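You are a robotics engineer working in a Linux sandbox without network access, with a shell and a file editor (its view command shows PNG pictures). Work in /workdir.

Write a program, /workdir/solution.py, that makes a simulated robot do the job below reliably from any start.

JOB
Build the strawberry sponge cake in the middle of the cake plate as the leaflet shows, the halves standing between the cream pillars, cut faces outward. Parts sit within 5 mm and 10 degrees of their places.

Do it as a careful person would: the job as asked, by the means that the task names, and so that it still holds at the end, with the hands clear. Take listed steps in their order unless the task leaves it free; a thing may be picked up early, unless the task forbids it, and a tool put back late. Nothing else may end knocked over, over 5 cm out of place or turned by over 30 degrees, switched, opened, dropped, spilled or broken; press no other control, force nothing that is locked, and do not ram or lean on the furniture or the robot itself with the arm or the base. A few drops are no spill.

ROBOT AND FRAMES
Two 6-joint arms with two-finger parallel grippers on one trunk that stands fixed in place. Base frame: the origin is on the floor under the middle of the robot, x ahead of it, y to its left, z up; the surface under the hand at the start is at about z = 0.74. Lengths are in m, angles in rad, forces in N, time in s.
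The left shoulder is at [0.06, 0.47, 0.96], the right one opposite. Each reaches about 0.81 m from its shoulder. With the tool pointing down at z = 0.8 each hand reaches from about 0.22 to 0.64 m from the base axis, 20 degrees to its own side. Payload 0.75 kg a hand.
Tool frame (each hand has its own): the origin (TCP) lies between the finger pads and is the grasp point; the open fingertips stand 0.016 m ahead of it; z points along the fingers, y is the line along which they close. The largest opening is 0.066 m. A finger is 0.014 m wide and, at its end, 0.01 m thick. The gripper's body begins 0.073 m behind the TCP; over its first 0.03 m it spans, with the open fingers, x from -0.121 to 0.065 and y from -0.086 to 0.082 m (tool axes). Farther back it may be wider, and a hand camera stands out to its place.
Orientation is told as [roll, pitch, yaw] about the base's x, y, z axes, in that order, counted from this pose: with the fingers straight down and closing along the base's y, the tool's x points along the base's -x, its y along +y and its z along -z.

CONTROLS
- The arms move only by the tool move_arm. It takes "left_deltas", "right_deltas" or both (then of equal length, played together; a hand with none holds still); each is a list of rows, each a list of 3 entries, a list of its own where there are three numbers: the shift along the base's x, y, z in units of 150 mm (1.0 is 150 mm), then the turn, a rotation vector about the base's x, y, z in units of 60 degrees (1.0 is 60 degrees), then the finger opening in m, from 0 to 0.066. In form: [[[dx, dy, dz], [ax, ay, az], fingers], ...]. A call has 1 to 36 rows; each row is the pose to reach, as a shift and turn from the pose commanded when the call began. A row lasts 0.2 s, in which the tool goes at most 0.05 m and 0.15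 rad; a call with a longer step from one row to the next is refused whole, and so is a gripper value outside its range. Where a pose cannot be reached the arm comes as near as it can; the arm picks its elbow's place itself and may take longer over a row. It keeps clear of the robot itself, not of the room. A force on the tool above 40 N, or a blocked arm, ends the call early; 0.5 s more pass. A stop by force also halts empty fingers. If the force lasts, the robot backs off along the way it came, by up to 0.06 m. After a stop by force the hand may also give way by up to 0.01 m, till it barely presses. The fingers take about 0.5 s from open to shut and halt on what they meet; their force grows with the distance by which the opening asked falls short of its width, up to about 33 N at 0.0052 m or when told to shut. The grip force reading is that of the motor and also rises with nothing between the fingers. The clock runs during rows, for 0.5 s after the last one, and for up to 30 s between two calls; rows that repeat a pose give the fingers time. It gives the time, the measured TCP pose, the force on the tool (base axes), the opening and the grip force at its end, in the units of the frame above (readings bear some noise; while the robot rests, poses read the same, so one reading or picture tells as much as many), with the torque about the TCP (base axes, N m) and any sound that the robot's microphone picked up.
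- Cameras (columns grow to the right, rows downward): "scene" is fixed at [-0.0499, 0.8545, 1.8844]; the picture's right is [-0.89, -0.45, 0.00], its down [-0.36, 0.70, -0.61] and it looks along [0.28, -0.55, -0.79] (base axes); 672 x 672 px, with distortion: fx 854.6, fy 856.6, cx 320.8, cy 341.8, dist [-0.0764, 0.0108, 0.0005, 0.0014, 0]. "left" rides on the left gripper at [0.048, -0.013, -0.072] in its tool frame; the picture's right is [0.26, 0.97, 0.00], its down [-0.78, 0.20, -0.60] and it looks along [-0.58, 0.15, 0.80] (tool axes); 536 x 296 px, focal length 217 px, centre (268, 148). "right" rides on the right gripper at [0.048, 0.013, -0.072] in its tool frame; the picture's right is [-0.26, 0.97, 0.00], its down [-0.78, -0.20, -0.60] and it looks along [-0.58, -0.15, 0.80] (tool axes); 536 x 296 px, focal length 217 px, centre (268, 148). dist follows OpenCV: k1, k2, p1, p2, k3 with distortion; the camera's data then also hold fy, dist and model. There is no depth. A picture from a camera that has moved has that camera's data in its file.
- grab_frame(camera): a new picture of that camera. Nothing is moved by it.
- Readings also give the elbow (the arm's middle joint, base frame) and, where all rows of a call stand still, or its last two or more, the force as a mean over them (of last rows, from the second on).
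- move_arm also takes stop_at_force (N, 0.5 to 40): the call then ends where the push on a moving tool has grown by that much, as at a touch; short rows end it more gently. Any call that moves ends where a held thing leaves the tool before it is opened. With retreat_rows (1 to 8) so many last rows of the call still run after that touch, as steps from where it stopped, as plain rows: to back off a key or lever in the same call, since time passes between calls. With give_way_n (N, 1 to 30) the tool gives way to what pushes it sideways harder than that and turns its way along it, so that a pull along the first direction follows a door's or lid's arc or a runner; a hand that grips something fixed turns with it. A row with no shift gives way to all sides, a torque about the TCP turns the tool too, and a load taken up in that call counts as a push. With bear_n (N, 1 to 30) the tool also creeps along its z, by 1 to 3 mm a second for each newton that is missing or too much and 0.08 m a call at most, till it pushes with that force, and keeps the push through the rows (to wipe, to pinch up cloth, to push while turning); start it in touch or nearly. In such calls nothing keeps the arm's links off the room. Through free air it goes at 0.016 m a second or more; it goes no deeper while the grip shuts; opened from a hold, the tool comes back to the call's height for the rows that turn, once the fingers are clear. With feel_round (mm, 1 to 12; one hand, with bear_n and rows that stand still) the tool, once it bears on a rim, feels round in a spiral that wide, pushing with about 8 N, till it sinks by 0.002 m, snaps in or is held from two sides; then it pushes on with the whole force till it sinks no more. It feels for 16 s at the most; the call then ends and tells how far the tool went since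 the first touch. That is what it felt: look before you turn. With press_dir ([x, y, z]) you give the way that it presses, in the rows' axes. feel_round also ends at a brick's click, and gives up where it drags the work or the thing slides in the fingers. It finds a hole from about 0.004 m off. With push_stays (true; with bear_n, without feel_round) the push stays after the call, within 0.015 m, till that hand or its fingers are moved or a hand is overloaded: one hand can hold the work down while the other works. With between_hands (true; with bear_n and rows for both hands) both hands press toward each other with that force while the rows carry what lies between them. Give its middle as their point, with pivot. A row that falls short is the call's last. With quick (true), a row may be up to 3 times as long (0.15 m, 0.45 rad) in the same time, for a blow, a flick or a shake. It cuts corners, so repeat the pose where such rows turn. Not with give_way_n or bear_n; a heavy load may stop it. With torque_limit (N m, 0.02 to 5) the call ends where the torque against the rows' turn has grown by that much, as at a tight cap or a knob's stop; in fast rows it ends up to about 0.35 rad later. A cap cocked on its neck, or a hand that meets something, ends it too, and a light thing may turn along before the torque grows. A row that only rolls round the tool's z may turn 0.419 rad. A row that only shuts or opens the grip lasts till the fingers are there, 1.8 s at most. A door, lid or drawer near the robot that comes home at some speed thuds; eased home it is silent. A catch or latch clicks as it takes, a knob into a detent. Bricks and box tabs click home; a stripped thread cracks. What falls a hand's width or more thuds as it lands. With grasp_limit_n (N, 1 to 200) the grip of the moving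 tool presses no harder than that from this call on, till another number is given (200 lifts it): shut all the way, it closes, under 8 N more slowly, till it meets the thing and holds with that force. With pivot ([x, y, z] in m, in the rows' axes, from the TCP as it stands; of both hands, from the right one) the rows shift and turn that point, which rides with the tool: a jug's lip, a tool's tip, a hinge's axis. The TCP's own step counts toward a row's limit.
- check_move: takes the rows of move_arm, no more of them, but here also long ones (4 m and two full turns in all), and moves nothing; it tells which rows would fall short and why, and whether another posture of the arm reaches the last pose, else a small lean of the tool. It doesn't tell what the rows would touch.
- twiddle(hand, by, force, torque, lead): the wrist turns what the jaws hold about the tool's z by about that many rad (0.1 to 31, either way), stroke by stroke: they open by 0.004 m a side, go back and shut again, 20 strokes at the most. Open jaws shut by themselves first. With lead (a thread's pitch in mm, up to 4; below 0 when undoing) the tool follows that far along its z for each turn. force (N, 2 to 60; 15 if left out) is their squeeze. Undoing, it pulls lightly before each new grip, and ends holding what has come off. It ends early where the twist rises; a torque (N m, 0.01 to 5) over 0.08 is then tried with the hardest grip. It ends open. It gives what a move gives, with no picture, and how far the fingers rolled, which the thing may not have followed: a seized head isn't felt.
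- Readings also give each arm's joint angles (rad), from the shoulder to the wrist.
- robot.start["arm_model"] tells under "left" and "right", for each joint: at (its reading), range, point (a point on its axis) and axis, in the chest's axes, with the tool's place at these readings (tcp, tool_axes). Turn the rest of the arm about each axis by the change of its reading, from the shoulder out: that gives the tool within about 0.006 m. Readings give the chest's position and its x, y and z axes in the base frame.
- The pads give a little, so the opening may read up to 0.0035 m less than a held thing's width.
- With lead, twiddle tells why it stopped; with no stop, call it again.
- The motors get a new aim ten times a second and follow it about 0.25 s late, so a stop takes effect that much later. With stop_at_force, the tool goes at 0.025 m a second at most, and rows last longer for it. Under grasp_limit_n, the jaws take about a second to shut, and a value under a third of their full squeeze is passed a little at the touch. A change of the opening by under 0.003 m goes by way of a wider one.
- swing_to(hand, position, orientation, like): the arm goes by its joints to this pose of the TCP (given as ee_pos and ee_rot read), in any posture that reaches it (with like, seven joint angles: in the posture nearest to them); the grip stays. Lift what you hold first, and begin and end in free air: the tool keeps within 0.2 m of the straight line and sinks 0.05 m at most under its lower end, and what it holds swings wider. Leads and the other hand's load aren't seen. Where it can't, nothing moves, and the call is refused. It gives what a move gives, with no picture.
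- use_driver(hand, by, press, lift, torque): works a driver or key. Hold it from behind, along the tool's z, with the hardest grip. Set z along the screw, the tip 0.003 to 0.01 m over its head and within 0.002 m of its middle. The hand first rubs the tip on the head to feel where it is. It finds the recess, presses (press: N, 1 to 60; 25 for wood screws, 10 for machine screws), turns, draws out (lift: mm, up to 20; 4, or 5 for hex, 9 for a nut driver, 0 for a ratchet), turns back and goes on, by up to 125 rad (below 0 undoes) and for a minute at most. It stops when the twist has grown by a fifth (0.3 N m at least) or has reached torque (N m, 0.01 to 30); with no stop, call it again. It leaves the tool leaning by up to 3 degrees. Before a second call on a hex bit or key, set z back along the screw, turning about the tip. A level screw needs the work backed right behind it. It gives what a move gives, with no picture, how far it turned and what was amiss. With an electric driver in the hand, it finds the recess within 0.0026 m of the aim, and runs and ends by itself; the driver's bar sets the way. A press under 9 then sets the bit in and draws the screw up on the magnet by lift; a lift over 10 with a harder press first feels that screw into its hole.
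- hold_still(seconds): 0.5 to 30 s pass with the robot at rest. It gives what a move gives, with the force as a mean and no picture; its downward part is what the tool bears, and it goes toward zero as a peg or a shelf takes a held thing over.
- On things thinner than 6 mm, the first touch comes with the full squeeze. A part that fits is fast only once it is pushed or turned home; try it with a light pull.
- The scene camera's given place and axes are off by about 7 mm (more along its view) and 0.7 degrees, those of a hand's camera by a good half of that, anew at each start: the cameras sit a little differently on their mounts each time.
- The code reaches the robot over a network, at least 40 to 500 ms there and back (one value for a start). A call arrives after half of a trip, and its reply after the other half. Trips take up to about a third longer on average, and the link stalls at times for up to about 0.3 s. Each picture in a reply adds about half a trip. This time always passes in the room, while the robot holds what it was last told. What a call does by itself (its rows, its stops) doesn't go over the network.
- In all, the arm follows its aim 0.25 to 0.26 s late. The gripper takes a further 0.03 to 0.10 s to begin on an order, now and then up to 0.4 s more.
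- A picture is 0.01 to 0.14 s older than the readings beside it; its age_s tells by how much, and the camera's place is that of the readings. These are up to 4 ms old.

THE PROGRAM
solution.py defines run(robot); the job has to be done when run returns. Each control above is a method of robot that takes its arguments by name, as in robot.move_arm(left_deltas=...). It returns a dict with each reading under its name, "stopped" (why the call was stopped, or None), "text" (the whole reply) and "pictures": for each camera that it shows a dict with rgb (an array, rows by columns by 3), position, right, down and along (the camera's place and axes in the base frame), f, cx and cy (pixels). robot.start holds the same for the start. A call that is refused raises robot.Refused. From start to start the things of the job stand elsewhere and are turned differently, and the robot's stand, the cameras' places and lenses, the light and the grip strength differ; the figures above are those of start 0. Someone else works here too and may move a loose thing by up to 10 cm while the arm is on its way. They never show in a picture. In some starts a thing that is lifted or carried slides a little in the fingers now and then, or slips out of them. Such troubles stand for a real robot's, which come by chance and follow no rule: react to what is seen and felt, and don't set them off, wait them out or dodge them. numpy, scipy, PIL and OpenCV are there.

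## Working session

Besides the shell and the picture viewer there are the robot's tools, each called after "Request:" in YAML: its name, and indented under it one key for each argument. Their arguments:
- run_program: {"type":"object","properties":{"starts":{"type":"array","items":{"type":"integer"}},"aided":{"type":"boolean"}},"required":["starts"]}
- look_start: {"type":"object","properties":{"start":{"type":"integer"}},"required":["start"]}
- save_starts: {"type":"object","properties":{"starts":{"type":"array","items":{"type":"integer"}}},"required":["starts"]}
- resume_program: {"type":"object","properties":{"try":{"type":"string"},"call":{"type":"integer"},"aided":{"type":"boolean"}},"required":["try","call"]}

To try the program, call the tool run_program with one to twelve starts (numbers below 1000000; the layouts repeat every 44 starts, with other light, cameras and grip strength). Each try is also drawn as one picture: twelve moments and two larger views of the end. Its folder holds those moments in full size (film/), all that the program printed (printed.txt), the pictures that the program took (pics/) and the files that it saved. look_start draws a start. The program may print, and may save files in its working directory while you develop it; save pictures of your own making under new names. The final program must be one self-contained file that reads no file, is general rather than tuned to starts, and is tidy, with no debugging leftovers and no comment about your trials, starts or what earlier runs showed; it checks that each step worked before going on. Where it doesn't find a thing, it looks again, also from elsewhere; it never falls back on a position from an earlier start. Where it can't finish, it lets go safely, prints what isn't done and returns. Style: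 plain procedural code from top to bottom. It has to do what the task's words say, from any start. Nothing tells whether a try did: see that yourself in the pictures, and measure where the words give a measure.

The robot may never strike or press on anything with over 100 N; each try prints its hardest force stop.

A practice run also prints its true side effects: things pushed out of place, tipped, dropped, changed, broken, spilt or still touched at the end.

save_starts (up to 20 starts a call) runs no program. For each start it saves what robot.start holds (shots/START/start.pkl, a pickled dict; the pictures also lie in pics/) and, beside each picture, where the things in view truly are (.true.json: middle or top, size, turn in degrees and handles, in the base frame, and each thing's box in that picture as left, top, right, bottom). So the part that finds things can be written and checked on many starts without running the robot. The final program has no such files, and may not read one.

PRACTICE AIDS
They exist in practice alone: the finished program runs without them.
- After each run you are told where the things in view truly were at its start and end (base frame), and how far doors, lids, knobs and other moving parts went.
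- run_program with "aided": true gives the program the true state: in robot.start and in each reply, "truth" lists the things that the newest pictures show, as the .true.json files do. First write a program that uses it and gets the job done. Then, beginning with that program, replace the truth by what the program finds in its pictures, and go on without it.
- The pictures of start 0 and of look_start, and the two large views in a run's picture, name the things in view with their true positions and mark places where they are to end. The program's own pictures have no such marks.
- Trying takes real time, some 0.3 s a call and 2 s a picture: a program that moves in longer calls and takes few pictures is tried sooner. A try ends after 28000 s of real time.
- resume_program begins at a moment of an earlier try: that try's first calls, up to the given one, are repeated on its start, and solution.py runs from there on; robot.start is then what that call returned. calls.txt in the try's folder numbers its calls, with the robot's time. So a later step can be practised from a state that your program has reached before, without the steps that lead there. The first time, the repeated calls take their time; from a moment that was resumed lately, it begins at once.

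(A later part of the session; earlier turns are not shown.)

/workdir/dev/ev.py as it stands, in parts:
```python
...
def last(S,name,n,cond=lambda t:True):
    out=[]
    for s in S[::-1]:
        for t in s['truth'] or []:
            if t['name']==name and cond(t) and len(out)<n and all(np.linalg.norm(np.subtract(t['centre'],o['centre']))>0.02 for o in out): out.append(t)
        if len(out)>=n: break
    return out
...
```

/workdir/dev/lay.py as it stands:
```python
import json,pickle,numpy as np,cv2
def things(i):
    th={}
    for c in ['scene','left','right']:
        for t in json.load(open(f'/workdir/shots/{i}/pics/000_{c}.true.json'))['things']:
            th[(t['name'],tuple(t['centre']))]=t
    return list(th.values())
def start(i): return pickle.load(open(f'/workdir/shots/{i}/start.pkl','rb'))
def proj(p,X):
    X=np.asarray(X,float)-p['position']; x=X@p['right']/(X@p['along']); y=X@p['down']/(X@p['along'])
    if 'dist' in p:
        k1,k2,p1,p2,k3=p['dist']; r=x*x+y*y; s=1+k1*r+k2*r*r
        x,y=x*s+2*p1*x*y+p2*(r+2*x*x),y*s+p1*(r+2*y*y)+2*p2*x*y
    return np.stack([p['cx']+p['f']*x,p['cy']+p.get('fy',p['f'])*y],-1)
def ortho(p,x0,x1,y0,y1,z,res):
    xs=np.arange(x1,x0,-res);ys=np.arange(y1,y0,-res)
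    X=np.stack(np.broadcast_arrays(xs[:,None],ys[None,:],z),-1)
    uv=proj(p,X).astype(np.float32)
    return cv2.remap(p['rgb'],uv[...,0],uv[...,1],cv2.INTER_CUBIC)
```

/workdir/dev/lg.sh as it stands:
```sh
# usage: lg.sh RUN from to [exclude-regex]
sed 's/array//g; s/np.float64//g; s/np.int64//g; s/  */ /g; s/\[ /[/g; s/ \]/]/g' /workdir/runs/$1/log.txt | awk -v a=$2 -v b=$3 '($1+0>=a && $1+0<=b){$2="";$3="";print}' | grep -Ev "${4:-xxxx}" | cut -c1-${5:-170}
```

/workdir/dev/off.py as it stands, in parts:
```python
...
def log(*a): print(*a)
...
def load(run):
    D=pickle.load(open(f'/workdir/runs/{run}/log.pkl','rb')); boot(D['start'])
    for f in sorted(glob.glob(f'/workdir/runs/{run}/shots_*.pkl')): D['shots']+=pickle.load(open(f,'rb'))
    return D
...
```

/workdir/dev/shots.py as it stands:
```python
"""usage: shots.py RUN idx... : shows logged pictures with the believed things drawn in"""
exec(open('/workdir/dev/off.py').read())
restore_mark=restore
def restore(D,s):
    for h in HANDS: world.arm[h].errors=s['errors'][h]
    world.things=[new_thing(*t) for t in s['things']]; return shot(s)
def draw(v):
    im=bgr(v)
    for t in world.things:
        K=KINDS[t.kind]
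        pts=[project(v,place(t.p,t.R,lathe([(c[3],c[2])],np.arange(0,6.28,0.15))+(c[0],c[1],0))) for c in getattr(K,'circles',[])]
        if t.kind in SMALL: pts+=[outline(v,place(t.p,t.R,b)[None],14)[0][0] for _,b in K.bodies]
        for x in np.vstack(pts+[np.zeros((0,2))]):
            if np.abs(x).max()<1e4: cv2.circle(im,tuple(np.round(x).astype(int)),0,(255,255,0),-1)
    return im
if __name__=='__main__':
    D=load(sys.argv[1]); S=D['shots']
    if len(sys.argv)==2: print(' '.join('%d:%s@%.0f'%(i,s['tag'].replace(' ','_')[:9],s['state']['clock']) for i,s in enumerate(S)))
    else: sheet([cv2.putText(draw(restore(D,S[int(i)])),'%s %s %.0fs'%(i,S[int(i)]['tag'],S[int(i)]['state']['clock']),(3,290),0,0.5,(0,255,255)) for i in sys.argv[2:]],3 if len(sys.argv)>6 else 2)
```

View /workdir/runs/020_start102/film.png

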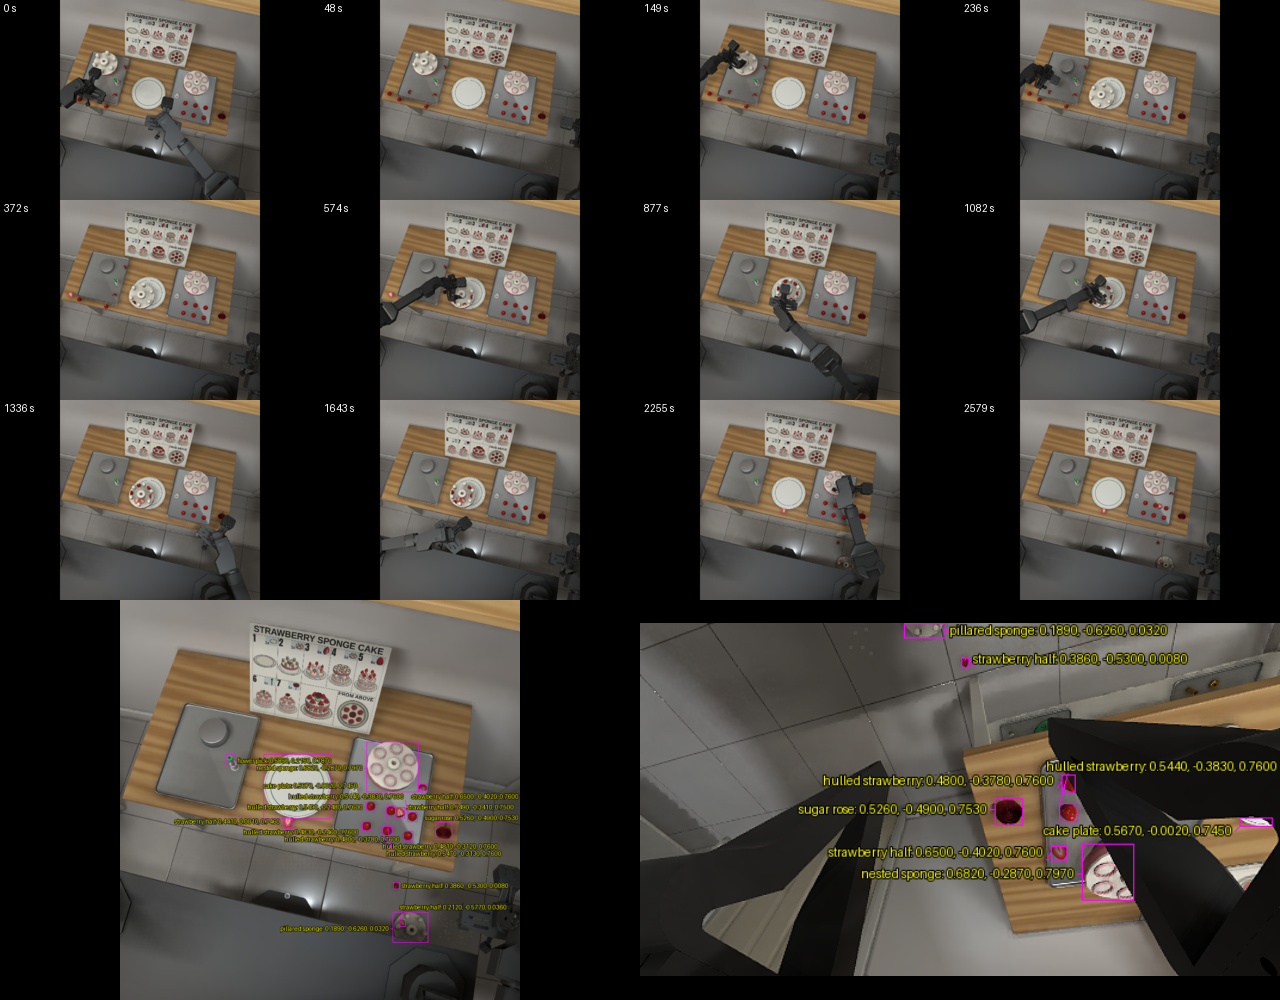

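```bash
cd /workdir; sh dev/lg.sh 020_start102 1270 2300 'counts|band|unturned' 210; python3 dev/shots.py 020_start102 | tr ' ' '\n' | awk -F@ '$2>1380 && $2<2100' | tr '\n' ' '
```

```text
1270.3   toppled 0.23 0.52
1270.3   other 0.49 0.52 0.9961468704462957
1270.3   examine left half 0.49 [-1.3 -0.9 0.] tilt 0
1270.3   plan half left 2.3 [475.6 70.1 780.] [470.3 70.5 780.] None
1276.7   confirm 0.37 [0.3 0.2 0.] 2.1
1281.2   grasp left half miss [0.7 0.8 -0.8] tilt 0 h 21 [1.1 0.2 5.1] [0.2 1.2 -3.6]
1290.0   INJECTED TIP half [476.8 65.1 839.7]
1295.1   BAD GRIP 0.0001
1295.1   LOST the half is not held as it should be
1359.6   sight right [('pla', ([-0.7, 0.]), (-0.0)), ('pil', ([-1.3, -0.6]), (-0.0))]
1359.6   stock [0, 0, 0, 0]
1359.6   plan half left 12.8 [480.8 50.6 780.] [578.8 377.6 744.] None
1380.4   toppled 0.41 0.48
1380.4   other 0.18 0.41 -0.30430017105983304
1380.4   examine left half 0.41 [2.1 -4.1 -10.1] tilt 108
1380.4   plan half left 37.6 [496.6 54.5 798.1] [522.6 255.6 762.1] None
1406.4   confirm 0.28 [0. -0.2 0.] 0.0
1409.3   grasp left half miss [-2.1 3.5 -28.2] tilt 15 h 13 [0.9 0.3 -0.2] [-2.1 3.5 -16.2]
1411.3   LOST the fingers cannot get round the half
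1411.3   plan half left 44.4 [496.7 54.3 798.1] [592.6 385.6 762.1] None
1448.0   toppled 0.42 0.50
1448.0   other 0.42 0.29 1.0000000000000004
1448.0   examine left half 0.42 [3.8 -3.3 0.] tilt 108
1448.0   plan half left 25.8 [590.2 68.1 780.] [535.8 421.9 744.] None
1460.7   examine left half 0.53 [2.1 -3. 0.] tilt 0
1460.7   plan half left 27.1 [593.1 63.9 780.] [586.3 389.1 744.] None
1469.0   confirm 0.41 [0. 0.3 0.] 0.3
1473.3   grasp left half miss [-1. -0.5 0.] tilt 30 h 28 [-1.8 1.1 -2.7] [-0.8 -0.8 -1.7]
1486.6   put miss [-1.4 0.4 -1.3] gap 14.1 14.0 tilt 30 [-0.2 1.8 -2.7] [1.3 0.4 -0.] [0.2 0.6 -0.5]
1493.9   examine left half 0.63 [2.6 -0.4 0.] tilt 0
1493.9   OFFSET 58.72
1493.9   plan half left 20.2 [589. 388.6 744.] [468.4 68.8 780.] None
1505.6   sight left [('pla', ([0.8, 0.1]), (-0.0)), ('pil', ([4.4, -3.]), (-0.0))]
1505.6   plan half left 20.4 [589. 388.6 744.] [472.7 65.8 780.] None
1516.0   confirm 0.69 [0.1 -0. 0.] 0.3
1520.5   grasp left half miss [-0.2 0.2 -0.7] tilt 15 h 29 [-1.1 0.2 -2.] [0.5 0. 0.7]
1535.7   put miss [0.5 -1.1 -1.2] gap 13.1 13.0 tilt 15 [-1.4 -0.2 -2.8] [-0.4 -0.7 -1.] [-0.2 -1.4 1.4]
1542.7   examine left half 0.51 [0.7 -1.1 0.] tilt 0
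1542.7   LOST a half is not where it was
1600.4   sight right [('pla', ([-0.9, -0.]), (-0.0)), ('pil', ([1. , -2.1]), (0.5))]
1600.4   stock [1, 0, 0, 0]
1660.5   sight left [('pla', ([0.5, 0.4]), (-0.0)), ('pil', ([0.9, 0.9]), (0.5))]
1660.5   stock [1, 0, 0, 0]
1720.1   sight right [('pla', ([-0.2, -0.6]), (-0.0)), ('pil', ([-0.7, -1.]), (0.5))]
1720.1   stock [0, 0, 0, 0]
1720.1   plan half right 32.2 [539.1 -36. 780.] [459.7 -112.4 740.] None
1734.5   toppled 0.18 0.32
1734.5   other 0.39 0.32 0.8878569432887987
1734.5   examine right half 0.39 [0.3 1.9 0.] tilt 0
1734.5   plan half right 34.3 [538.6 -34.1 780.] [459.7 -112.4 740.] None
1746.4   confirm 0.48 [-0.6 -0.3 0.] 3.1
1750.9   grasp right half miss [-1.2 0.1 -4.3] tilt 30 h 28 [1.2 -0. 5.8] [-0.9 0.8 -1.5]
1762.8   put miss [-0.8 -0.4 -0.9] gap 14.0 14.1 tilt 30 [0.4 0.8 -0.9] [-0.4 -0.3 -0.5] [-0.6 -0.3 -1.1]
1771.8   toppled 0.26 0.52
1771.8   other 0.48 0.52 0.9921199752344456
1771.8   examine right half 0.48 [1.4 -0.3 0.] tilt 0
1771.8   OFFSET 20.56
1771.8   plan half right 26.0 [461.6 -112.7 740.] [474.2 -6.9 780.] None
1785.4   confirm 0.43 [0. 0. 0.] 0.0
1789.9   grasp right half miss [-0.4 0.4 0.2] tilt 45 h 19 [0.3 -0.2 0.6] [-0.9 0.2 -0.5]
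1804.8   put miss [-4. -5.2 -13.3] gap 26.8 26.6 tilt 45 [0.4 -0.2 -0.1] [-0.8 -2.8 -8.1] [-2.7 -5.3 -12.5]
1806.3   LOST the half does not go into its place
1810.6   STOPPED stopped in row 6 (right hand): the force on the tool passed its limit at 40 N (the readings are from after the stop); the commanded pose is now the measured one
1812.2   ASTRAY [4.6 3.3 31.9] [-0.8 1.2 -0.1]
2041.8   DEAD END the pillared sponge cannot be found
2046.8   MARK pillared sponge call 1207
2046.8   plan pillared sponge left 1.2 [467.6 -66.2 740.] [566. -1.9 750.] None
2054.9   sight left [('pla', ([0.2, 0.6]), (-0.0))]
2054.9   plan pillared sponge left 1.1 [467.6 -66.2 740.] [566.2 -1.3 750.] None
2145.0   sight left [('pil', ([195.4, -198.3]), (-13.6))]
2145.0   FALLEN [663. -264.5 807.5] tilt 7.7
2145.0   plan pillared sponge right 1.3 [663. -264.5 807.5] [566.2 -1.3 750.] None
2157.4   sight right [('pla', ([-0.3, -0.6]), (-0.0))]
2157.4   plan pillared sponge right 1.3 [663. -264.5 807.5] [565.9 -1.9 750.] None
211:half@1406 212:half@1442 213:half@1448 214:half@1456 215:half@1461 216:half@1469 217:after_hal@1492 218:after_hal@1494 219:half@1503 220:half@1506 221:half@1516 222:after_hal@1540 223:after_hal@1543 224:after_hal@1547 225:after_hal@1549 226:after_hal@1552 227:after_hal@1555 228:after_hal@1558 229:after_hal@1561 230:after_hal@1563 231:after_hal@1566 232:after_hal@1575 233:after_hal@1578 234:after_hal@1580 235:after_hal@1583 236:after_hal@1586 237:after_hal@1589 238:after_hal@1591 239:after_hal@1594 240:after_hal@1598 241:after_hal@1600 242:after_hal@1608 243:after_hal@1610 244:after_hal@1613 245:after_hal@1616 246:after_hal@1619 247:after_hal@1622 248:after_hal@1624 249:after_hal@1627 250:after_hal@1635 251:after_hal@1637 252:after_hal@1640 253:after_hal@1643 254:after_hal@1646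 255:after_hal@1649 256:after_hal@1651 257:after_hal@1654 258:after_hal@1658 259:after_hal@1660 260:after_hal@1668 261:after_hal@1670 262:after_hal@1673 263:after_hal@1676 264:after_hal@1679 265:after_hal@1682 266:after_hal@1684 267:after_hal@1687 268:after_hal@1695 269:after_hal@1697 270:after_hal@1700 271:after_hal@1703 272:after_hal@1705 273:after_hal@1709 274:after_hal@1711 275:after_hal@1714 276:after_hal@1717 277:after_hal@1720 278:half@1733 279:half@1734 280:half@1746 281:after_hal@1770 282:after_hal@1772 283:half@1785 284:half_held@1830 285:half_held@1832 286:half_held@1835 287:half_held@1838 288:half_held@1840 289:half_held@1844 290:half_held@1846 291:half_held@1849 292:half_held@1858 293:half_held@1860 294:half_held@1863 295:half_held@1866 296:half_held@1868 297:half_held@1872 298:half_held@1874 299:half_held@1877 300:half_held@1880 301:half_held@1883 302:half_held@1886 303:half_held@1889 304:half_held@1894 305:half_held@1896 306:half_held@1899 307:half_held@1902 308:half_held@1904 309:half_held@1908 310:half_held@1910 311:half_held@1913 312:half_held@1917 313:half_held@1920 314:half_held@1925 315:half_held@1928 316:half_held@1931 317:half_held@1933 318:half_held@1936 319:half_held@1939 320:half_held@1942 321:half_held@1945 322:half_held@1949 323:half_held@1952 324:half_held@1958 325:half_held@1960 326:half_held@1963 327:half_held@1965 328:half_held@1968 329:half_held@1972 330:half_held@1974 331:half_held@1977 332:half_held@1981 333:half_held@1984 334:half_held@1990 335:half_held@1992 336:half_held@1995 337:half_held@1997 338:half_held@2000 339:half_held@2003 340:half_held@2005 341:half_held@2008 342:half_held@2013 343:half_held@2015 344:half_held@2022 345:half_held@2025 346:half_held@2028 347:half_held@2030 348:half_held@2033 349:half_held@2036 350:half_held@2039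 351:half_held@2042 352:pillared_@2052 353:pillared_@2055 354:pillared_@2058 355:pillared_@2061 356:pillared_@2066 357:pillared_@2068 358:pillared_@2073 359:pillared_@2075 360:pillared_@2078 361:pillared_@2081 362:pillared_@2084 363:pillared_@2087 364:pillared_@2089 365:pillared_@2092 
```

```bash
cd /workdir; python3 dev/shots.py 020_start102 211 213 220 223 276 277 279 280 281; python3 - <<'E'
import pickle,numpy as np
np.set_printoptions(precision=3,suppress=True,linewidth=200)
D=pickle.load(open('/workdir/runs/020_start102/log.pkl','rb'))
for m in D['moves']:
    if 1788<m['clock']<1832: print('%.1f'%m['clock'],m['who'],len(m['poses']),m['poses'][-1][0],m['read'][0],m['force'],m['ran'],'%.3f %.4f'%(m['opening'],m['gap']))
E
```

```text
1788.4 glide<lower 4 [ 0.471 -0.117  0.775] [ 0.465 -0.119  0.77 ] [-6.5, -4.1, 5.7] True 0.039 0.0387
1789.9 glide<lower 5 [ 0.471 -0.117  0.763] [ 0.465 -0.12   0.757] [-4.4, -3.1, 5.5] True 0.039 0.0387
1791.5 pick_up<pick_up 2 [ 0.471 -0.117  0.763] [ 0.465 -0.12   0.756] [-8.3, -2.5, 4.8] True 0.000 0.0268
1793.3 glide<pick_up 6 [ 0.468 -0.118  0.813] [ 0.464 -0.12   0.794] [8.6, 5.2, -8.4] True 0.000 0.0268
1798.8 travel<carry 21 [ 0.47  -0.007  0.841] [ 0.469 -0.009  0.838] [0.6, 0.1, 4.6] True 0.000 0.0267
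1800.2 glide<lower 4 [ 0.472 -0.009  0.829] [ 0.47  -0.01   0.825] [-0.1, 1.2, 3.9] True 0.000 0.0267
1801.6 glide<lower 4 [ 0.472 -0.01   0.813] [ 0.471 -0.007  0.817] [-2.1, -2.9, 9.3] True 0.000 0.0267
1803.0 glide<lower 4 [ 0.474 -0.006  0.81 ] [ 0.473 -0.005  0.814] [-6.6, -7.2, 15.3] True 0.000 0.0266
1804.8 glide<lower 6 [ 0.472 -0.01   0.799] [ 0.474 -0.005  0.808] [-0.1, 1.2, 16.6] True 0.000 0.0266
1806.3 glide<put_down 5 [ 0.474 -0.009  0.855] [ 0.466 -0.018  0.814] [6.8, 9.4, -12.8] True 0.000 0.0266
1810.6 travel<lay_aside 17 [ 0.461 -0.103  0.801] [ 0.452 -0.097  0.803] [-12.1, -6.9, 22.7] True 0.000 0.0264
1812.2 glide<lay_aside 7 [ 0.455 -0.091  0.764] [ 0.459 -0.087  0.796] [4.6, 7.7, 0.3] False 0.000 0.0264
1818.8 let_go<empty_hands 2 [ 0.462 -0.081  0.804] [ 0.459 -0.087  0.796] [0.4, 1.0, 0.2] True 0.039 0.0299
1821.2 glide<let_go 9 [ 0.461 -0.081  0.897] [ 0.454 -0.091  0.867] [3.5, 3.8, -11.2] True 0.039 0.0298
1827.0 overview<search_table 2 [ 0.461 -0.081  0.897] [ 0.454 -0.09   0.87 ] [2.0, 3.2, -10.1] True 0.066 0.0305
1829.8 travel<overview 11 [ 0.519 -0.321  1.034] [ 0.518 -0.325  1.014] [14.6, 5.4, -3.0] True 0.066 0.0307
```

View /workdir/view/a.png

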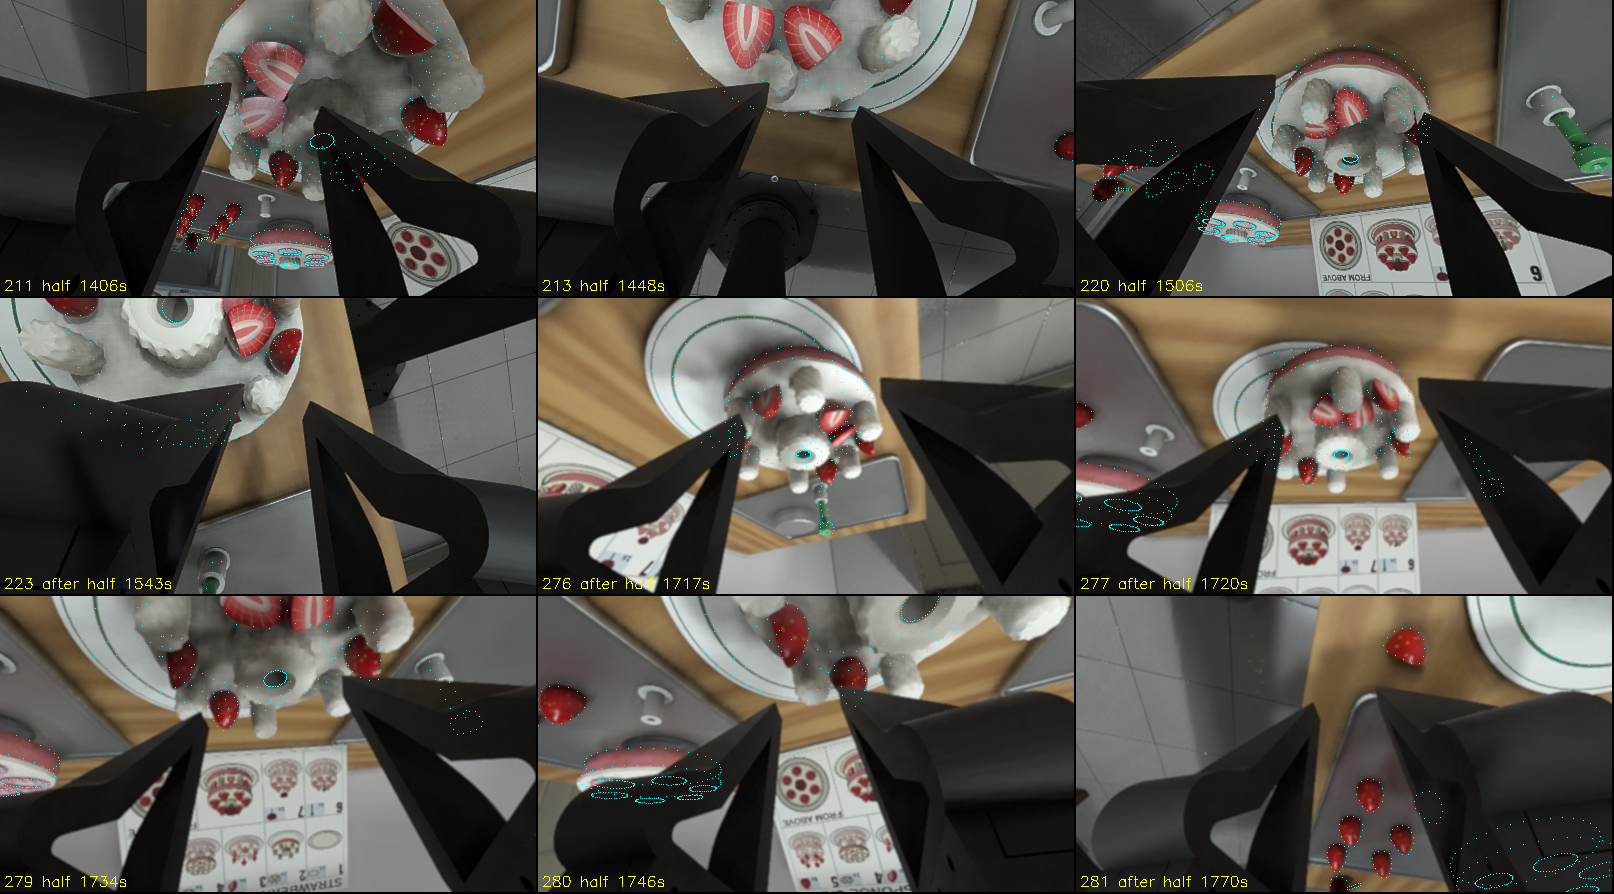

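```bash
cd /workdir; grep -n -A14 "MARK pick" runs/020_start117/log.txt | cut -c1-250 | head -40; echo; grep -A60 "MARK pick" runs/020_start120/log.txt | grep -v -E "counts|band" | cut -c1-250 | head -32; python3 dev/ev.py 020
```

```text
308:1705.9  2721  173 MARK pick call 837
309-1705.9  2722  173 plan pick left 3.3 [531.3 112.1 746.2] [ 515.5 -124.3  791. ] None
310-1722.5  2741  174 counts [59 80 24 32 38 34]
311-1722.5  2741  174 band 0.126
312-1722.5  2741  174 sight left [('pla', array([ 0.2, -0.4]), np.float64(-0.0)), ('pil', array([0.7, 0.5]), np.float64(-179.5)), ('nes', array([-0.1, -0.4]), np.float64(-0.6))]
313-1722.5  2741  174 plan pick left 3.3 [531.3 112.1 746.2] [ 515.3 -124.7  791. ] None
314-1729.4  2754  174 examine left pick 0.58 [-0.6 -0.3 -0.1] tilt 0
315-1729.4  2754  175 plan pick left 3.3 [530.7 111.8 746.1] [ 515.3 -124.7  791. ] None
316-1738.3  2765  175 confirm 0.43 [0.1 0.1 0. ] 0.0
317-1743.9  2771  175 grasp left pick miss [-0.  -1.1  1.4] tilt 52 h 85 [-1.3 -0.3 -2. ] [-1.2 -1.2 -0.4]
318-1760.7  2798  176 stem 0.37 was 0.12 2 head [-1.8  0.1 -1.1] turn [-4.5 -3.2 -0.5] tip [ 5.  -2.1  2.3]
319-1760.7  2798  176 LOST the pick does not go into its place
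320-1846.7  2918  178 counts [53 54  4  4 33 24]
321-1846.7  2918  178 band 0.111
322-1846.7  2918  178 sight right [('pla', array([0.2, 0.4]), np.float64(-0.0)), ('pil', array([-1. ,  0.2]), np.float64(-179.5)), ('nes', array([0.2, 0.6]), np.float64(-0.3))]

1857.4  3265  310 MARK pick call 962
1857.4  3265  310 plan pick left 1.6 [487.  227.1 744.9] [542.2  51.  791. ] None
1873.5  3292  311 sight left [('pla', array([0.2, 0.6]), np.float64(0.0)), ('pil', array([-0.6,  1.3]), np.float64(-179.5)), ('nes', array([-0.9, -0.1]), np.float64(1.1))]
1873.5  3293  311 plan pick left 1.6 [487.  227.1 744.9] [541.4  50.9 791. ] None
1878.7  3302  312 examine left pick 0.50 [-0.2 -1.   1.4] tilt 0
1878.7  3302  312 plan pick left 1.6 [486.8 226.1 746.3] [541.4  50.9 791. ] None
1885.3  3313  313 confirm 0.52 [0.  0.2 0. ] 0.0
1890.1  3319  313 grasp left pick miss [-0.3 -0.1 -0.1] tilt 22 h 87 [-0.5 -1.6 -1.9] [ 0.1  0.5 -0.1]
1897.3  3333  313 INJECTED TIP pick [484.7 227.9 940.9]
1903.0  3341  313 BAD GRIP 0.0001
1903.0  3341  313 LOST the pick is not held as it should be
1967.5  3440  315 sight right [('pla', array([0.3, 0.3]), np.float64(0.0)), ('pil', array([1.1, 1.7]), np.float64(-179.5)), ('nes', array([0.9, 1.1]), np.float64(2.2))]
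1967.5  3442  317 stock [0, 0, 0, 0]
1967.5  3443  317 plan pick left 1.6 [488.4 221.9 717.8] [542.2  52.1 791. ] None
1983.0  3462  318 sight left [('pla', array([-0.1, -0.4]), np.float64(0.0)), ('pil', array([-1. , -1.6]), np.float64(-179.5)), ('nes', array([-0.7, -1.3]), np.float64(1.2))]
1983.0  3463  318 plan pick left 1.6 [488.4 221.9 717.8] [541.5  50.7 791. ] None
1988.4  3473  319 examine left pick 0.46 [ 5.7 -0.2 -9.9] tilt 0
1988.4  3473  319 plan pick left 1.6 [494.1 221.6 707.9] [541.5  50.7 791. ] None
1995.0  3482  320 confirm 0.31 [0.2 0.1 0. ] 0.0
1999.8  3487  320 grasp left pick miss [ 0.4 -1.6  0.6] tilt 23 h 87 [-0.3  0.1 -1.5] [ 0.4  0.2 -0.2]
2016.7  3519  320 stem 0.25 was 0.06 2 head [ 0.4  0.9 -1.8] turn [ -2.1 -23.6   7.6] tip [ 24.3 -17.3   8.2]
2016.7  3519  320 LOST the pick does not go into its place
2085.1  3626  323 sight right [('pla', array([0. , 0.4]), np.float64(0.0)), ('pil', array([0.9, 1.5]), np.float64(-179.5)), ('nes', array([0.5, 1.5]), np.float64(2.4))]
2085.1  3630  326 stock [0, 0, 0, 0]
2085.1  3630  326 plan pick left 5.4 [508.2 302.1 746.8] [541.9  52.2 791. ] None
2102.6  3654  327 sight left [('pla', array([-0.2, -0.3]), np.float64(0.0)), ('pil', array([-1.4, -1.3]), np.float64(-179.5)), ('nes', array([-0.5, -1.2]), np.float64(1.1))]
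2102.6  3654  327 plan pick left 4.2 [508.2 302.1 746.8] [541.4  51.  791. ] None
2109.7  3665  328 toppled 0.49 0.50
2109.7  3665  328 examine left pick 0.49 [ 0.4  0.4 -1.1] tilt 85
2109.7  3665  328 plan pick left 4.9 [507.8 300.5 748.9] [541.4  51.  791. ] None
2115.6  3675  329 confirm 0.44 [-0.   0.1  0. ] 0.0
2120.4  3681  329 grasp left pick miss [ 1.8 -0.1  0.7] tilt 18 h 83 [ 0.3 -1.   1. ] [ 0.7 -0.4  0.1]
020_start102 pil [-378. -624.] nes [ 115. -285.] dyaw -28.0 [('flow', ([ 18., 217.]), (787.0), 0), ('suga', ([ -41., -488.]), (753.0), 64)]
   half  sponge [459.7 401.4 168.   10.8 615.5 144.6] plate [397.4 394.  578.1 737.2 166.7 754.6] yaw [-176.    6.   16.  -73.  173.  -12.] TILT
   berry sponge [172.6 147.3 148.5 119.2  83.5  85.9] plate [378.3 312.4 246.6 333.  314.  249.9]
020_start104 pil [-1.  1.] nes [-1.  1.] dyaw 0.0 [('flow', ([-1.,  0.]), (831.0), 0), ('suga', ([-2.,  1.]), (873.0), 3)]
   half  sponge [2.1 1.  2.3 1.8 0.5 0.8] plate [2.4 2.4 1.5 1.1 1.9 2.2] yaw [1. 0. 0. 1. 0. 0.]
   berry sponge [0.2 0.9 1.  1.  1.4 2.1] plate [1.3 1.  1.  0.8 0.  0.8]
020_start106 pil [ 0. -1.] nes [-1. -3.] dyaw -1.0 [('flow', ([-1., -2.]), (831.0), 0), ('suga', ([ 0., -2.]), (873.0), 3)]
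   half  sponge [0.4 1.9 0.8 2.1 3.  1.8] plate [1.3 2.5 0.4 2.5 3.  1.3] yaw [ 0. -1.  1.  2.  0.  0.]
   berry sponge [1.  1.  1.3 0.2 0.9 1. ] plate [2.3 2.2 2.7 3.1 3.  3. ]
020_start108 pil [ 1. -1.] nes [0. 0.] dyaw -1.0 [('flow', ([1., 0.]), (831.0), 0)]
   half  sponge [1.5 2.1 1.1 1.4 0.7 1.5] plate [2.2 1.9 0.5 1.8 2.1 2.9] yaw [ 0.  0.  0. -1.  0.  0.]
   berry sponge [1.4 1.1 1.5 1.5 1.5 1.4] plate [1.4 1.1 1.5 1.5 1.5 1.4]
020_start111 pil [-1.  0.] nes [ 1. -1.] dyaw 1.0 [('flow', ([-111.,  143.]), (748.0), 85), ('suga', ([-189.,  -70.]), (769.0), 180)]
   half  sponge [1.1 2.4 2.4 0.8 2.5 1.1] plate [0.5 2.8 2.3 1.8 1.9 0.5] yaw [ 1. -1.  0.  1. -1.  1.]
   berry sponge [1.9 1.  1.3 1.  1.5 0.8] plate [1.3 1.  2.  2.2 2.  2.1]
020_start114 pil [0. 1.] nes [1. 2.] dyaw 0.0 [('flow', ([0., 1.]), (831.0), 0)]
   half  sponge [2.2 1.1 0.4 2.4 1.8 1.1] plate [3.  1.1 0.8 2.3 2.6 1.1] yaw [ 0.  0.  0. -5.  2.  0.]
   berry sponge [1.4 1.8 0.5 1.4 1.1 1.1] plate [3.  0.5 1.8 3.  2.5 2.5]
020_start117 pil [ 1. -1.] nes [ 1. -1.] dyaw -1.0 [('flow', ([ 1., -2.]), (831.0), 0)]
   half  sponge [1.1 2.1 0.3 0.4 2.2 2. ] plate [2.4 3.5 1.7 1.5 1.5 1. ] yaw [ 0. -1.  0. -1. -1. -2.]
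   berry sponge [2.1 2.2 1.8 2.  1.5 1.1] plate [1.8 3.  2.5 1.4 1.1 0.5]
020_start120 pil [ 0. -1.] nes [ 0. -1.] dyaw 3.0 [('flow', ([0., 0.]), (831.0), 0), ('suga', ([1., 0.]), (873.0), 3)]
   half  sponge [2.5 2.5 0.8 1.8 3.7 1.8] plate [1.5 1.7 0.3 1.3 3.4 1.2] yaw [-1.  0.  1.  0.  1.  0.]
   berry sponge [1.4 1.4 1.4 1.4 2.5 2.3] plate [1.4 1.4 1.  2.  1.5 1.4]
020_start88 pil [1. 1.] nes [1. 0.] dyaw 0.0 [('flow', ([1., 1.]), (831.0), 0), ('suga', ([1., 1.]), (873.0), 1)]
   half  sponge [1.5 2.2 2.7 1.2 1.3 1.5] plate [2.7 1.4 3.3 2.5 2.4 1.2] yaw [1. 1. 2. 1. 0. 1.]
   berry sponge [2.2 1.  0.2 2.1 1.9 2.2] plate [3.1 1.3 1.1 1.3 2.9 3.2]
020_start93 pil [ 0. -1.] nes [ 2. -1.] dyaw 0.0 [('flow', ([ 2., -1.]), (831.0), 0), ('suga', ([ 3., -1.]), (873.0), 3)]
   half  sponge [1.8 2.5 1.3 2.1 1.5 1.1] plate [1.1 3.3 0.4 2.1 1.3 0.8] yaw [2. 0. 0. 0. 1. 1.]
   berry sponge [1.1 1.  0.5 1.1 1.1 2.2] plate [3.4 2.  2.5 3.4 3.4 4.5]
020_start96 pil [ 1. -1.] nes [ 2. -2.] dyaw 1.0 [('flow', ([ 2., -1.]), (831.0), 0), ('suga', ([ 2., -2.]), (873.0), 3)]
   half  sponge [1.8 1.8 2.7 1.1 3.3 0.8] plate [2.3 0.4 1.5 1.5 4.3 0.8] yaw [0. 2. 1. 1. 1. 1.]
   berry sponge [2.1 2.2 1.8 1.5 2.  0.9] plate [1.  1.  2.  1.3 2.  3.5]
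020_start98 pil [-1. -1.] nes [-1. -1.] dyaw 0.0 [('flow', ([-1., -1.]), (831.0), 0)]
   half  sponge [2.2 3.4 0.4 3.3 1.9 1.2] plate [1.7 4.8 1.  4.5 0.5 2.3] yaw [ 0. -2. -3.  0. -1.  0.]
   berry sponge [1.3 0.8 0.  1.  1.  1. ] plate [0.2 1.  1.4 0.9 0.8 2.2]
```

```bash
cd /workdir; cat dev/ev.py; python3 - <<'E'
import json
for s in (0,):
    import glob
    f=sorted(glob.glob('/workdir/start0/pics/*.json')); print(f)
E
ls shots/0/pics
```

```text
"""usage: ev.py PREFIX : true end errors from the truth in the logged shots"""
import glob,pickle,sys,numpy as np
np.set_printoptions(precision=1,suppress=True,linewidth=200)
def wrap(a,p): return (a+p/2)%p-p/2
def last(S,name,n,cond=lambda t:True):
    out=[]
    for s in S[::-1]:
        for t in s['truth'] or []:
            if t['name']==name and cond(t) and len(out)<n and all(np.linalg.norm(np.subtract(t['centre'],o['centre']))>0.02 for o in out): out.append(t)
        if len(out)>=n: break
    return out
for d in sorted(glob.glob('/workdir/runs/'+sys.argv[1]+'*')):
    S=[s for f in sorted(glob.glob(d+'/shots_*.pkl')) for s in pickle.load(open(f,'rb'))]
    if not S or not S[-1]['truth']: continue
    c=lambda t:np.array(t['centre'])*1e3
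    pl=last(S,'cake plate',1)[0]; P=c(pl)[:2]
    pi=last(S,'pillared sponge',1)[0]; ne=last(S,'nested sponge',1)[0]
    def ring(ts,base,r,phase,yaw=False):
        a=[];b=[];y=[]
        for t in ts:
            v=c(t)[:2]-c(base)[:2]; ang=np.degrees(np.arctan2(v[1],v[0])); k=base['yaw']+phase+60*np.round((ang-base['yaw']-phase)/60)
            g=r*np.array([np.cos(np.radians(k)),np.sin(np.radians(k))])
            a.append(np.linalg.norm(v-g)); b.append(np.linalg.norm(c(t)[:2]-P-g)); y.append(wrap(t['yaw']-k,360))
        return 'sponge %s plate %s'%(np.array(a),np.array(b))+(' yaw %s'%np.array(y) if yaw else '')+(' TILT' if any(t['tilt']>3 for t in ts) else '')
    print(d.split('/')[-1],'pil',c(pi)[:2]-P,'nes',c(ne)[:2]-P,'dyaw',wrap(ne['yaw']-pi['yaw'],60),[ (n[:4],c(t)[:2]-P,c(t)[2],t['tilt']) for n in('flower pick','sugar rose') for t in last(S,n,1)].__str__().replace('array','').replace('np.float64',''))
    print('   half ',ring(last(S,'strawberry half',6),pi,61.5,0,True))
    print('   berry',ring(last(S,'hulled strawberry',6),ne,56,30))
['/workdir/start0/pics/000_left.json', '/workdir/start0/pics/000_right.json', '/workdir/start0/pics/000_scene.json']
000_left.json
000_left.png
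000_left.true.json
000_right.json
000_right.png
000_right.true.json
000_scene.json
000_scene.png
000_scene.true.json
```

```bash
cd /workdir; cat > dev/ev2.py <<'E'
exec(open('/workdir/dev/ev.py').read().split('for d in sorted')[0])
A=[];B=[];SP=[]
for d in sorted(sum([glob.glob('/workdir/runs/'+p+'*') for p in sys.argv[1:]],[])):
    S=[s for f in sorted(glob.glob(d+'/shots_*.pkl')) for s in pickle.load(open(f,'rb'))]
    if not S or not S[-1]['truth']: continue
    c=lambda t:np.array(t['centre'])*1e3
    try: pl=last(S,'cake plate',1)[0]; P=c(pl)[:2]; pi=last(S,'pillared sponge',1)[0]; ne=last(S,'nested sponge',1)[0]
    except IndexError: continue
    if np.linalg.norm(c(ne)[:2]-P)>10: continue
    SP.append([*(c(pi)[:2]-P),*(c(ne)[:2]-P),*(c(ne)[:2]-c(pi)[:2])])
    for name,base,r,phase,out in (('strawberry half',pi,61.5,0,A),('hulled strawberry',ne,56,30,B)):
      for t in last(S,name,6):
        v=c(t)[:2]-c(base)[:2]; ang=np.degrees(np.arctan2(v[1],v[0])); k=np.radians(base['yaw']+phase+60*np.round((ang-base['yaw']-phase)/60))
        e=np.array([np.cos(k),np.sin(k)]); n=np.array([-e[1],e[0]])
        if abs(v@e-r)<8 and abs(v@n)<8: out.append((v@e-r,v@n,np.linalg.norm(v-r*e),np.linalg.norm(c(t)[:2]-P-r*e)))
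np.set_printoptions(precision=2)
for X in (A,B):
    X=np.array(X); print(len(X),'mean',X.mean(0),'sd',X.std(0),'max',np.abs(X).max(0),'>4',(X[:,2:]>4).sum(0))
SP=np.array(SP); print(len(SP),SP.mean(0),SP.std(0),np.abs(SP).max(0))
E
python3 dev/ev2.py 017 018 020; cat shots/0/pics/000_scene.true.json | head -c 1500
```

```text
168 mean [ 0.24 -0.01  1.65  1.98] sd [1.22 1.35 0.8  1.03] max [3.33 3.17 3.69 4.78] >4 [0 4]
168 mean [-0.03 -0.04  1.26  1.98] sd [0.96 0.98 0.54 1.07] max [2.01 2.09 2.51 4.61] >4 [0 7]
28 [ 0.57 -0.11  0.64 -0.21  0.07 -0.11] [1.08 0.86 1.42 1.21 1.13 1.14] [3. 1. 3. 3. 2. 3.]
{"time_s": 0.0, "things": [{"name": "cake plate", "centre": [0.454, 0.0, 0.745], "size": [0.22, 0.22, 0.01], "yaw": -1.0, "tilt": 0, "foot_top_z": [0.74, 0.75], "box": [216, 258, 329, 351]}, {"name": "pillared sponge", "centre": [0.585, 0.365, 0.806], "size": [0.16, 0.158, 0.064], "yaw": -90.0, "tilt": 0, "foot_top_z": [0.774, 0.838], "box": [34, 357, 142, 464]}, {"name": "nested sponge", "centre": [0.566, -0.278, 0.797], "size": [0.16, 0.158, 0.046], "yaw": -89.0, "tilt": 0, "foot_top_z": [0.774, 0.82], "box": [254, 146, 331, 186]}, {"name": "strawberry half", "centre": [0.595, 0.255, 0.76], "size": [0.016, 0.028, 0.032], "yaw": 47.0, "tilt": 0, "foot_top_z": [0.744, 0.775], "box": [121, 366, 134, 380]}, {"name": "strawberry half", "centre": [0.504, 0.477, 0.76], "size": [0.016, 0.028, 0.032], "yaw": -90.0, "tilt": 0, "foot_top_z": [0.744, 0.775], "box": [87, 493, 105, 513]}, {"name": "strawberry half", "centre": [0.324, 0.446, 0.756], "size": [0.016, 0.028, 0.032], "yaw": 178.0, "tilt": 0, "foot_top_z": [0.74, 0.771], "box": [203, 534, 219, 554]}, {"name": "strawberry half", "centre": [0.339, 0.516, 0.756], "size": [0.016, 0.028, 0.032], "yaw": -61.0, "tilt": 0, "foot_top_z":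 [0.74, 0.771], "box": [163, 566, 184, 584]}, {"name": "strawberry half", "centre": [0.318, 0.353, 0.756], "size": [0.016, 0.028, 0.032], "yaw": 126.0, "tilt": 0, "foot_top_z": [0.74, 0.771], "box": [236, 486, 255, 501]}, {"name": "strawberry half", "centre": [0.404, 0.465, 0.76], "size": [0.016, 0.028,
```

View /workdir/start0/pics/000_scene.png

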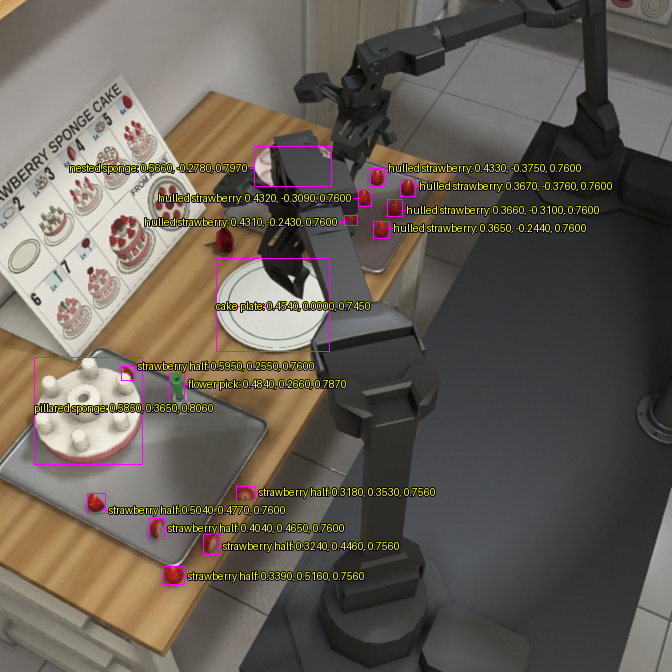

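```bash
cd /workdir; ls -la view pics | head -70; ls dev | tr '\n' ' '; grep -l -i leaf dev/*.py
```

```text
pics:
total 8
drwxr-xr-x 2 agent agent 4096 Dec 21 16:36 .
drwxr-xr-x 9 agent agent 4096 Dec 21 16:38 ..

view:
total 6148
drwxr-xr-x 2 agent agent    4096 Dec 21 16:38 .
drwxr-xr-x 9 agent agent    4096 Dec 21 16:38 ..
-rw-r--r-- 1 agent agent 1982996 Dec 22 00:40 a.png
-rw-r--r-- 1 agent agent  128017 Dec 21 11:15 b.png
-rw-r--r-- 1 agent agent 2703358 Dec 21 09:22 c.png
-rw-r--r-- 1 agent agent  216434 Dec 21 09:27 leaf1.png
-rw-r--r-- 1 agent agent  239550 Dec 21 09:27 leaf2.png
-rw-r--r-- 1 agent agent  247913 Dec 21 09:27 leaf3.png
-rw-r--r-- 1 agent agent  222619 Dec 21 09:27 leaf4.png
-rw-r--r-- 1 agent agent  244022 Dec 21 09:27 leaf5.png
-rw-r--r-- 1 agent agent  283017 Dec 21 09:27 leaf6.png
an.sh arm0.py base0.py bundle.py c1.py c2.py c3.py cal0.pkl cal1.pkl cal12.pkl cal_006_start49.pkl cal_006_start5.pkl cal_006_start93.pkl collect.py drop.py e1.py e2.py e3.py e4.py e5.py ed.py ev.py ev2.py f1.py final.py final_solution.py geo.py hook.py i1.py i10.py i11.py i2.py i3.py i4.py i5.py i6.py i7.py i8.py i9.py j1.py j10.py j11.py j12.py j13.py j14.py j15.py j2.py j3.py j4.py j5.py j6.py j7.py j8.py j9.py k1.py k10.py k2.py k3.py k4.py k5.py k6.py k7.py k8.py k9.py kin.py l1.py l2.py lay.py lg.sh m1.py mk.sh mkd.sh mkt.sh mock.py mont.py off.py old overview.py p1.py p2.py p3.py p4.py p5.py plot.py rect.py shots.py sight12.pkl simjob.py simplan.py simrose.py story.py t_rose.py tip.py wrap.py dev/e2.py
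dev/final_solution.py
dev/l1.py
```

View /workdir/view/leaf3.png

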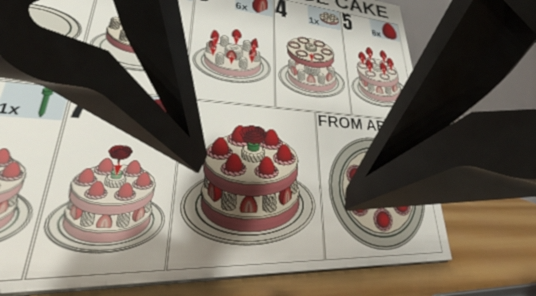

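View /workdir/view/leaf6.png

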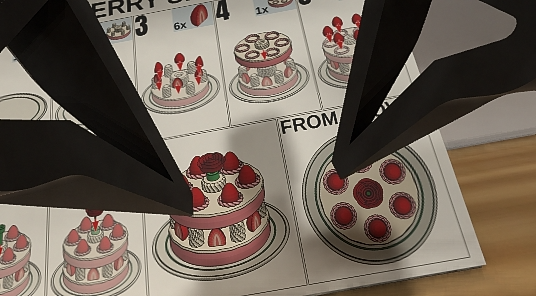

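```bash
cd /workdir; cat dev/l1.py dev/l2.py | cut -c1-260
```

```text
import cv2,numpy as np
a=cv2.imread('runs/004_start5/leaf6.png')[5:155,240:400][::-1,::-1]
b=cv2.imread('runs/004_start5/rose1.png')[85:235,195:355][::-1,::-1]
c=cv2.imread('runs/004_start5/leaf3.png')[35:185,210:370][::-1,::-1]
d=cv2.imread('runs/004_start5/leaf6.png')[160:260,295:402][::-1,::-1]
f=lambda i:cv2.resize(i,(720,675),interpolation=cv2.INTER_LANCZOS4)
cv2.imwrite('view/a.png',np.vstack([np.hstack([f(a),f(b)]),np.hstack([f(c),f(d)])]))
import pickle,sys
sys.path.insert(0,'dev')
from lay import *
st,L=pickle.load(open('runs/006_start5/log.pkl','rb'))
ims=[]
for c,n,r in L:
    p=r['pictures'][c]
    for t in r.get('truth',[]):
        if 'rose' in t['name']: print(c,n,t)
    uv=proj(p,[0.5,0.04,0.755]); d=np.linalg.norm(p['position']-np.array([0.5,0.04,0.755]))
    if 30<uv[0]<500 and 20<uv[1]<270 and c!='scene': ims.append((d,n,ortho(p,0.42,0.60,-0.05,0.13,0.755,0.0006)))
ims.sort(key=lambda a:a[0]); print([(round(a[0],2),a[1]) for a in ims[:8]])
cv2.imwrite('view/a.png',np.vstack([np.hstack([a[2] for a in ims[k:k+4]]) for k in (0,4)])[:,:,::-1])
```

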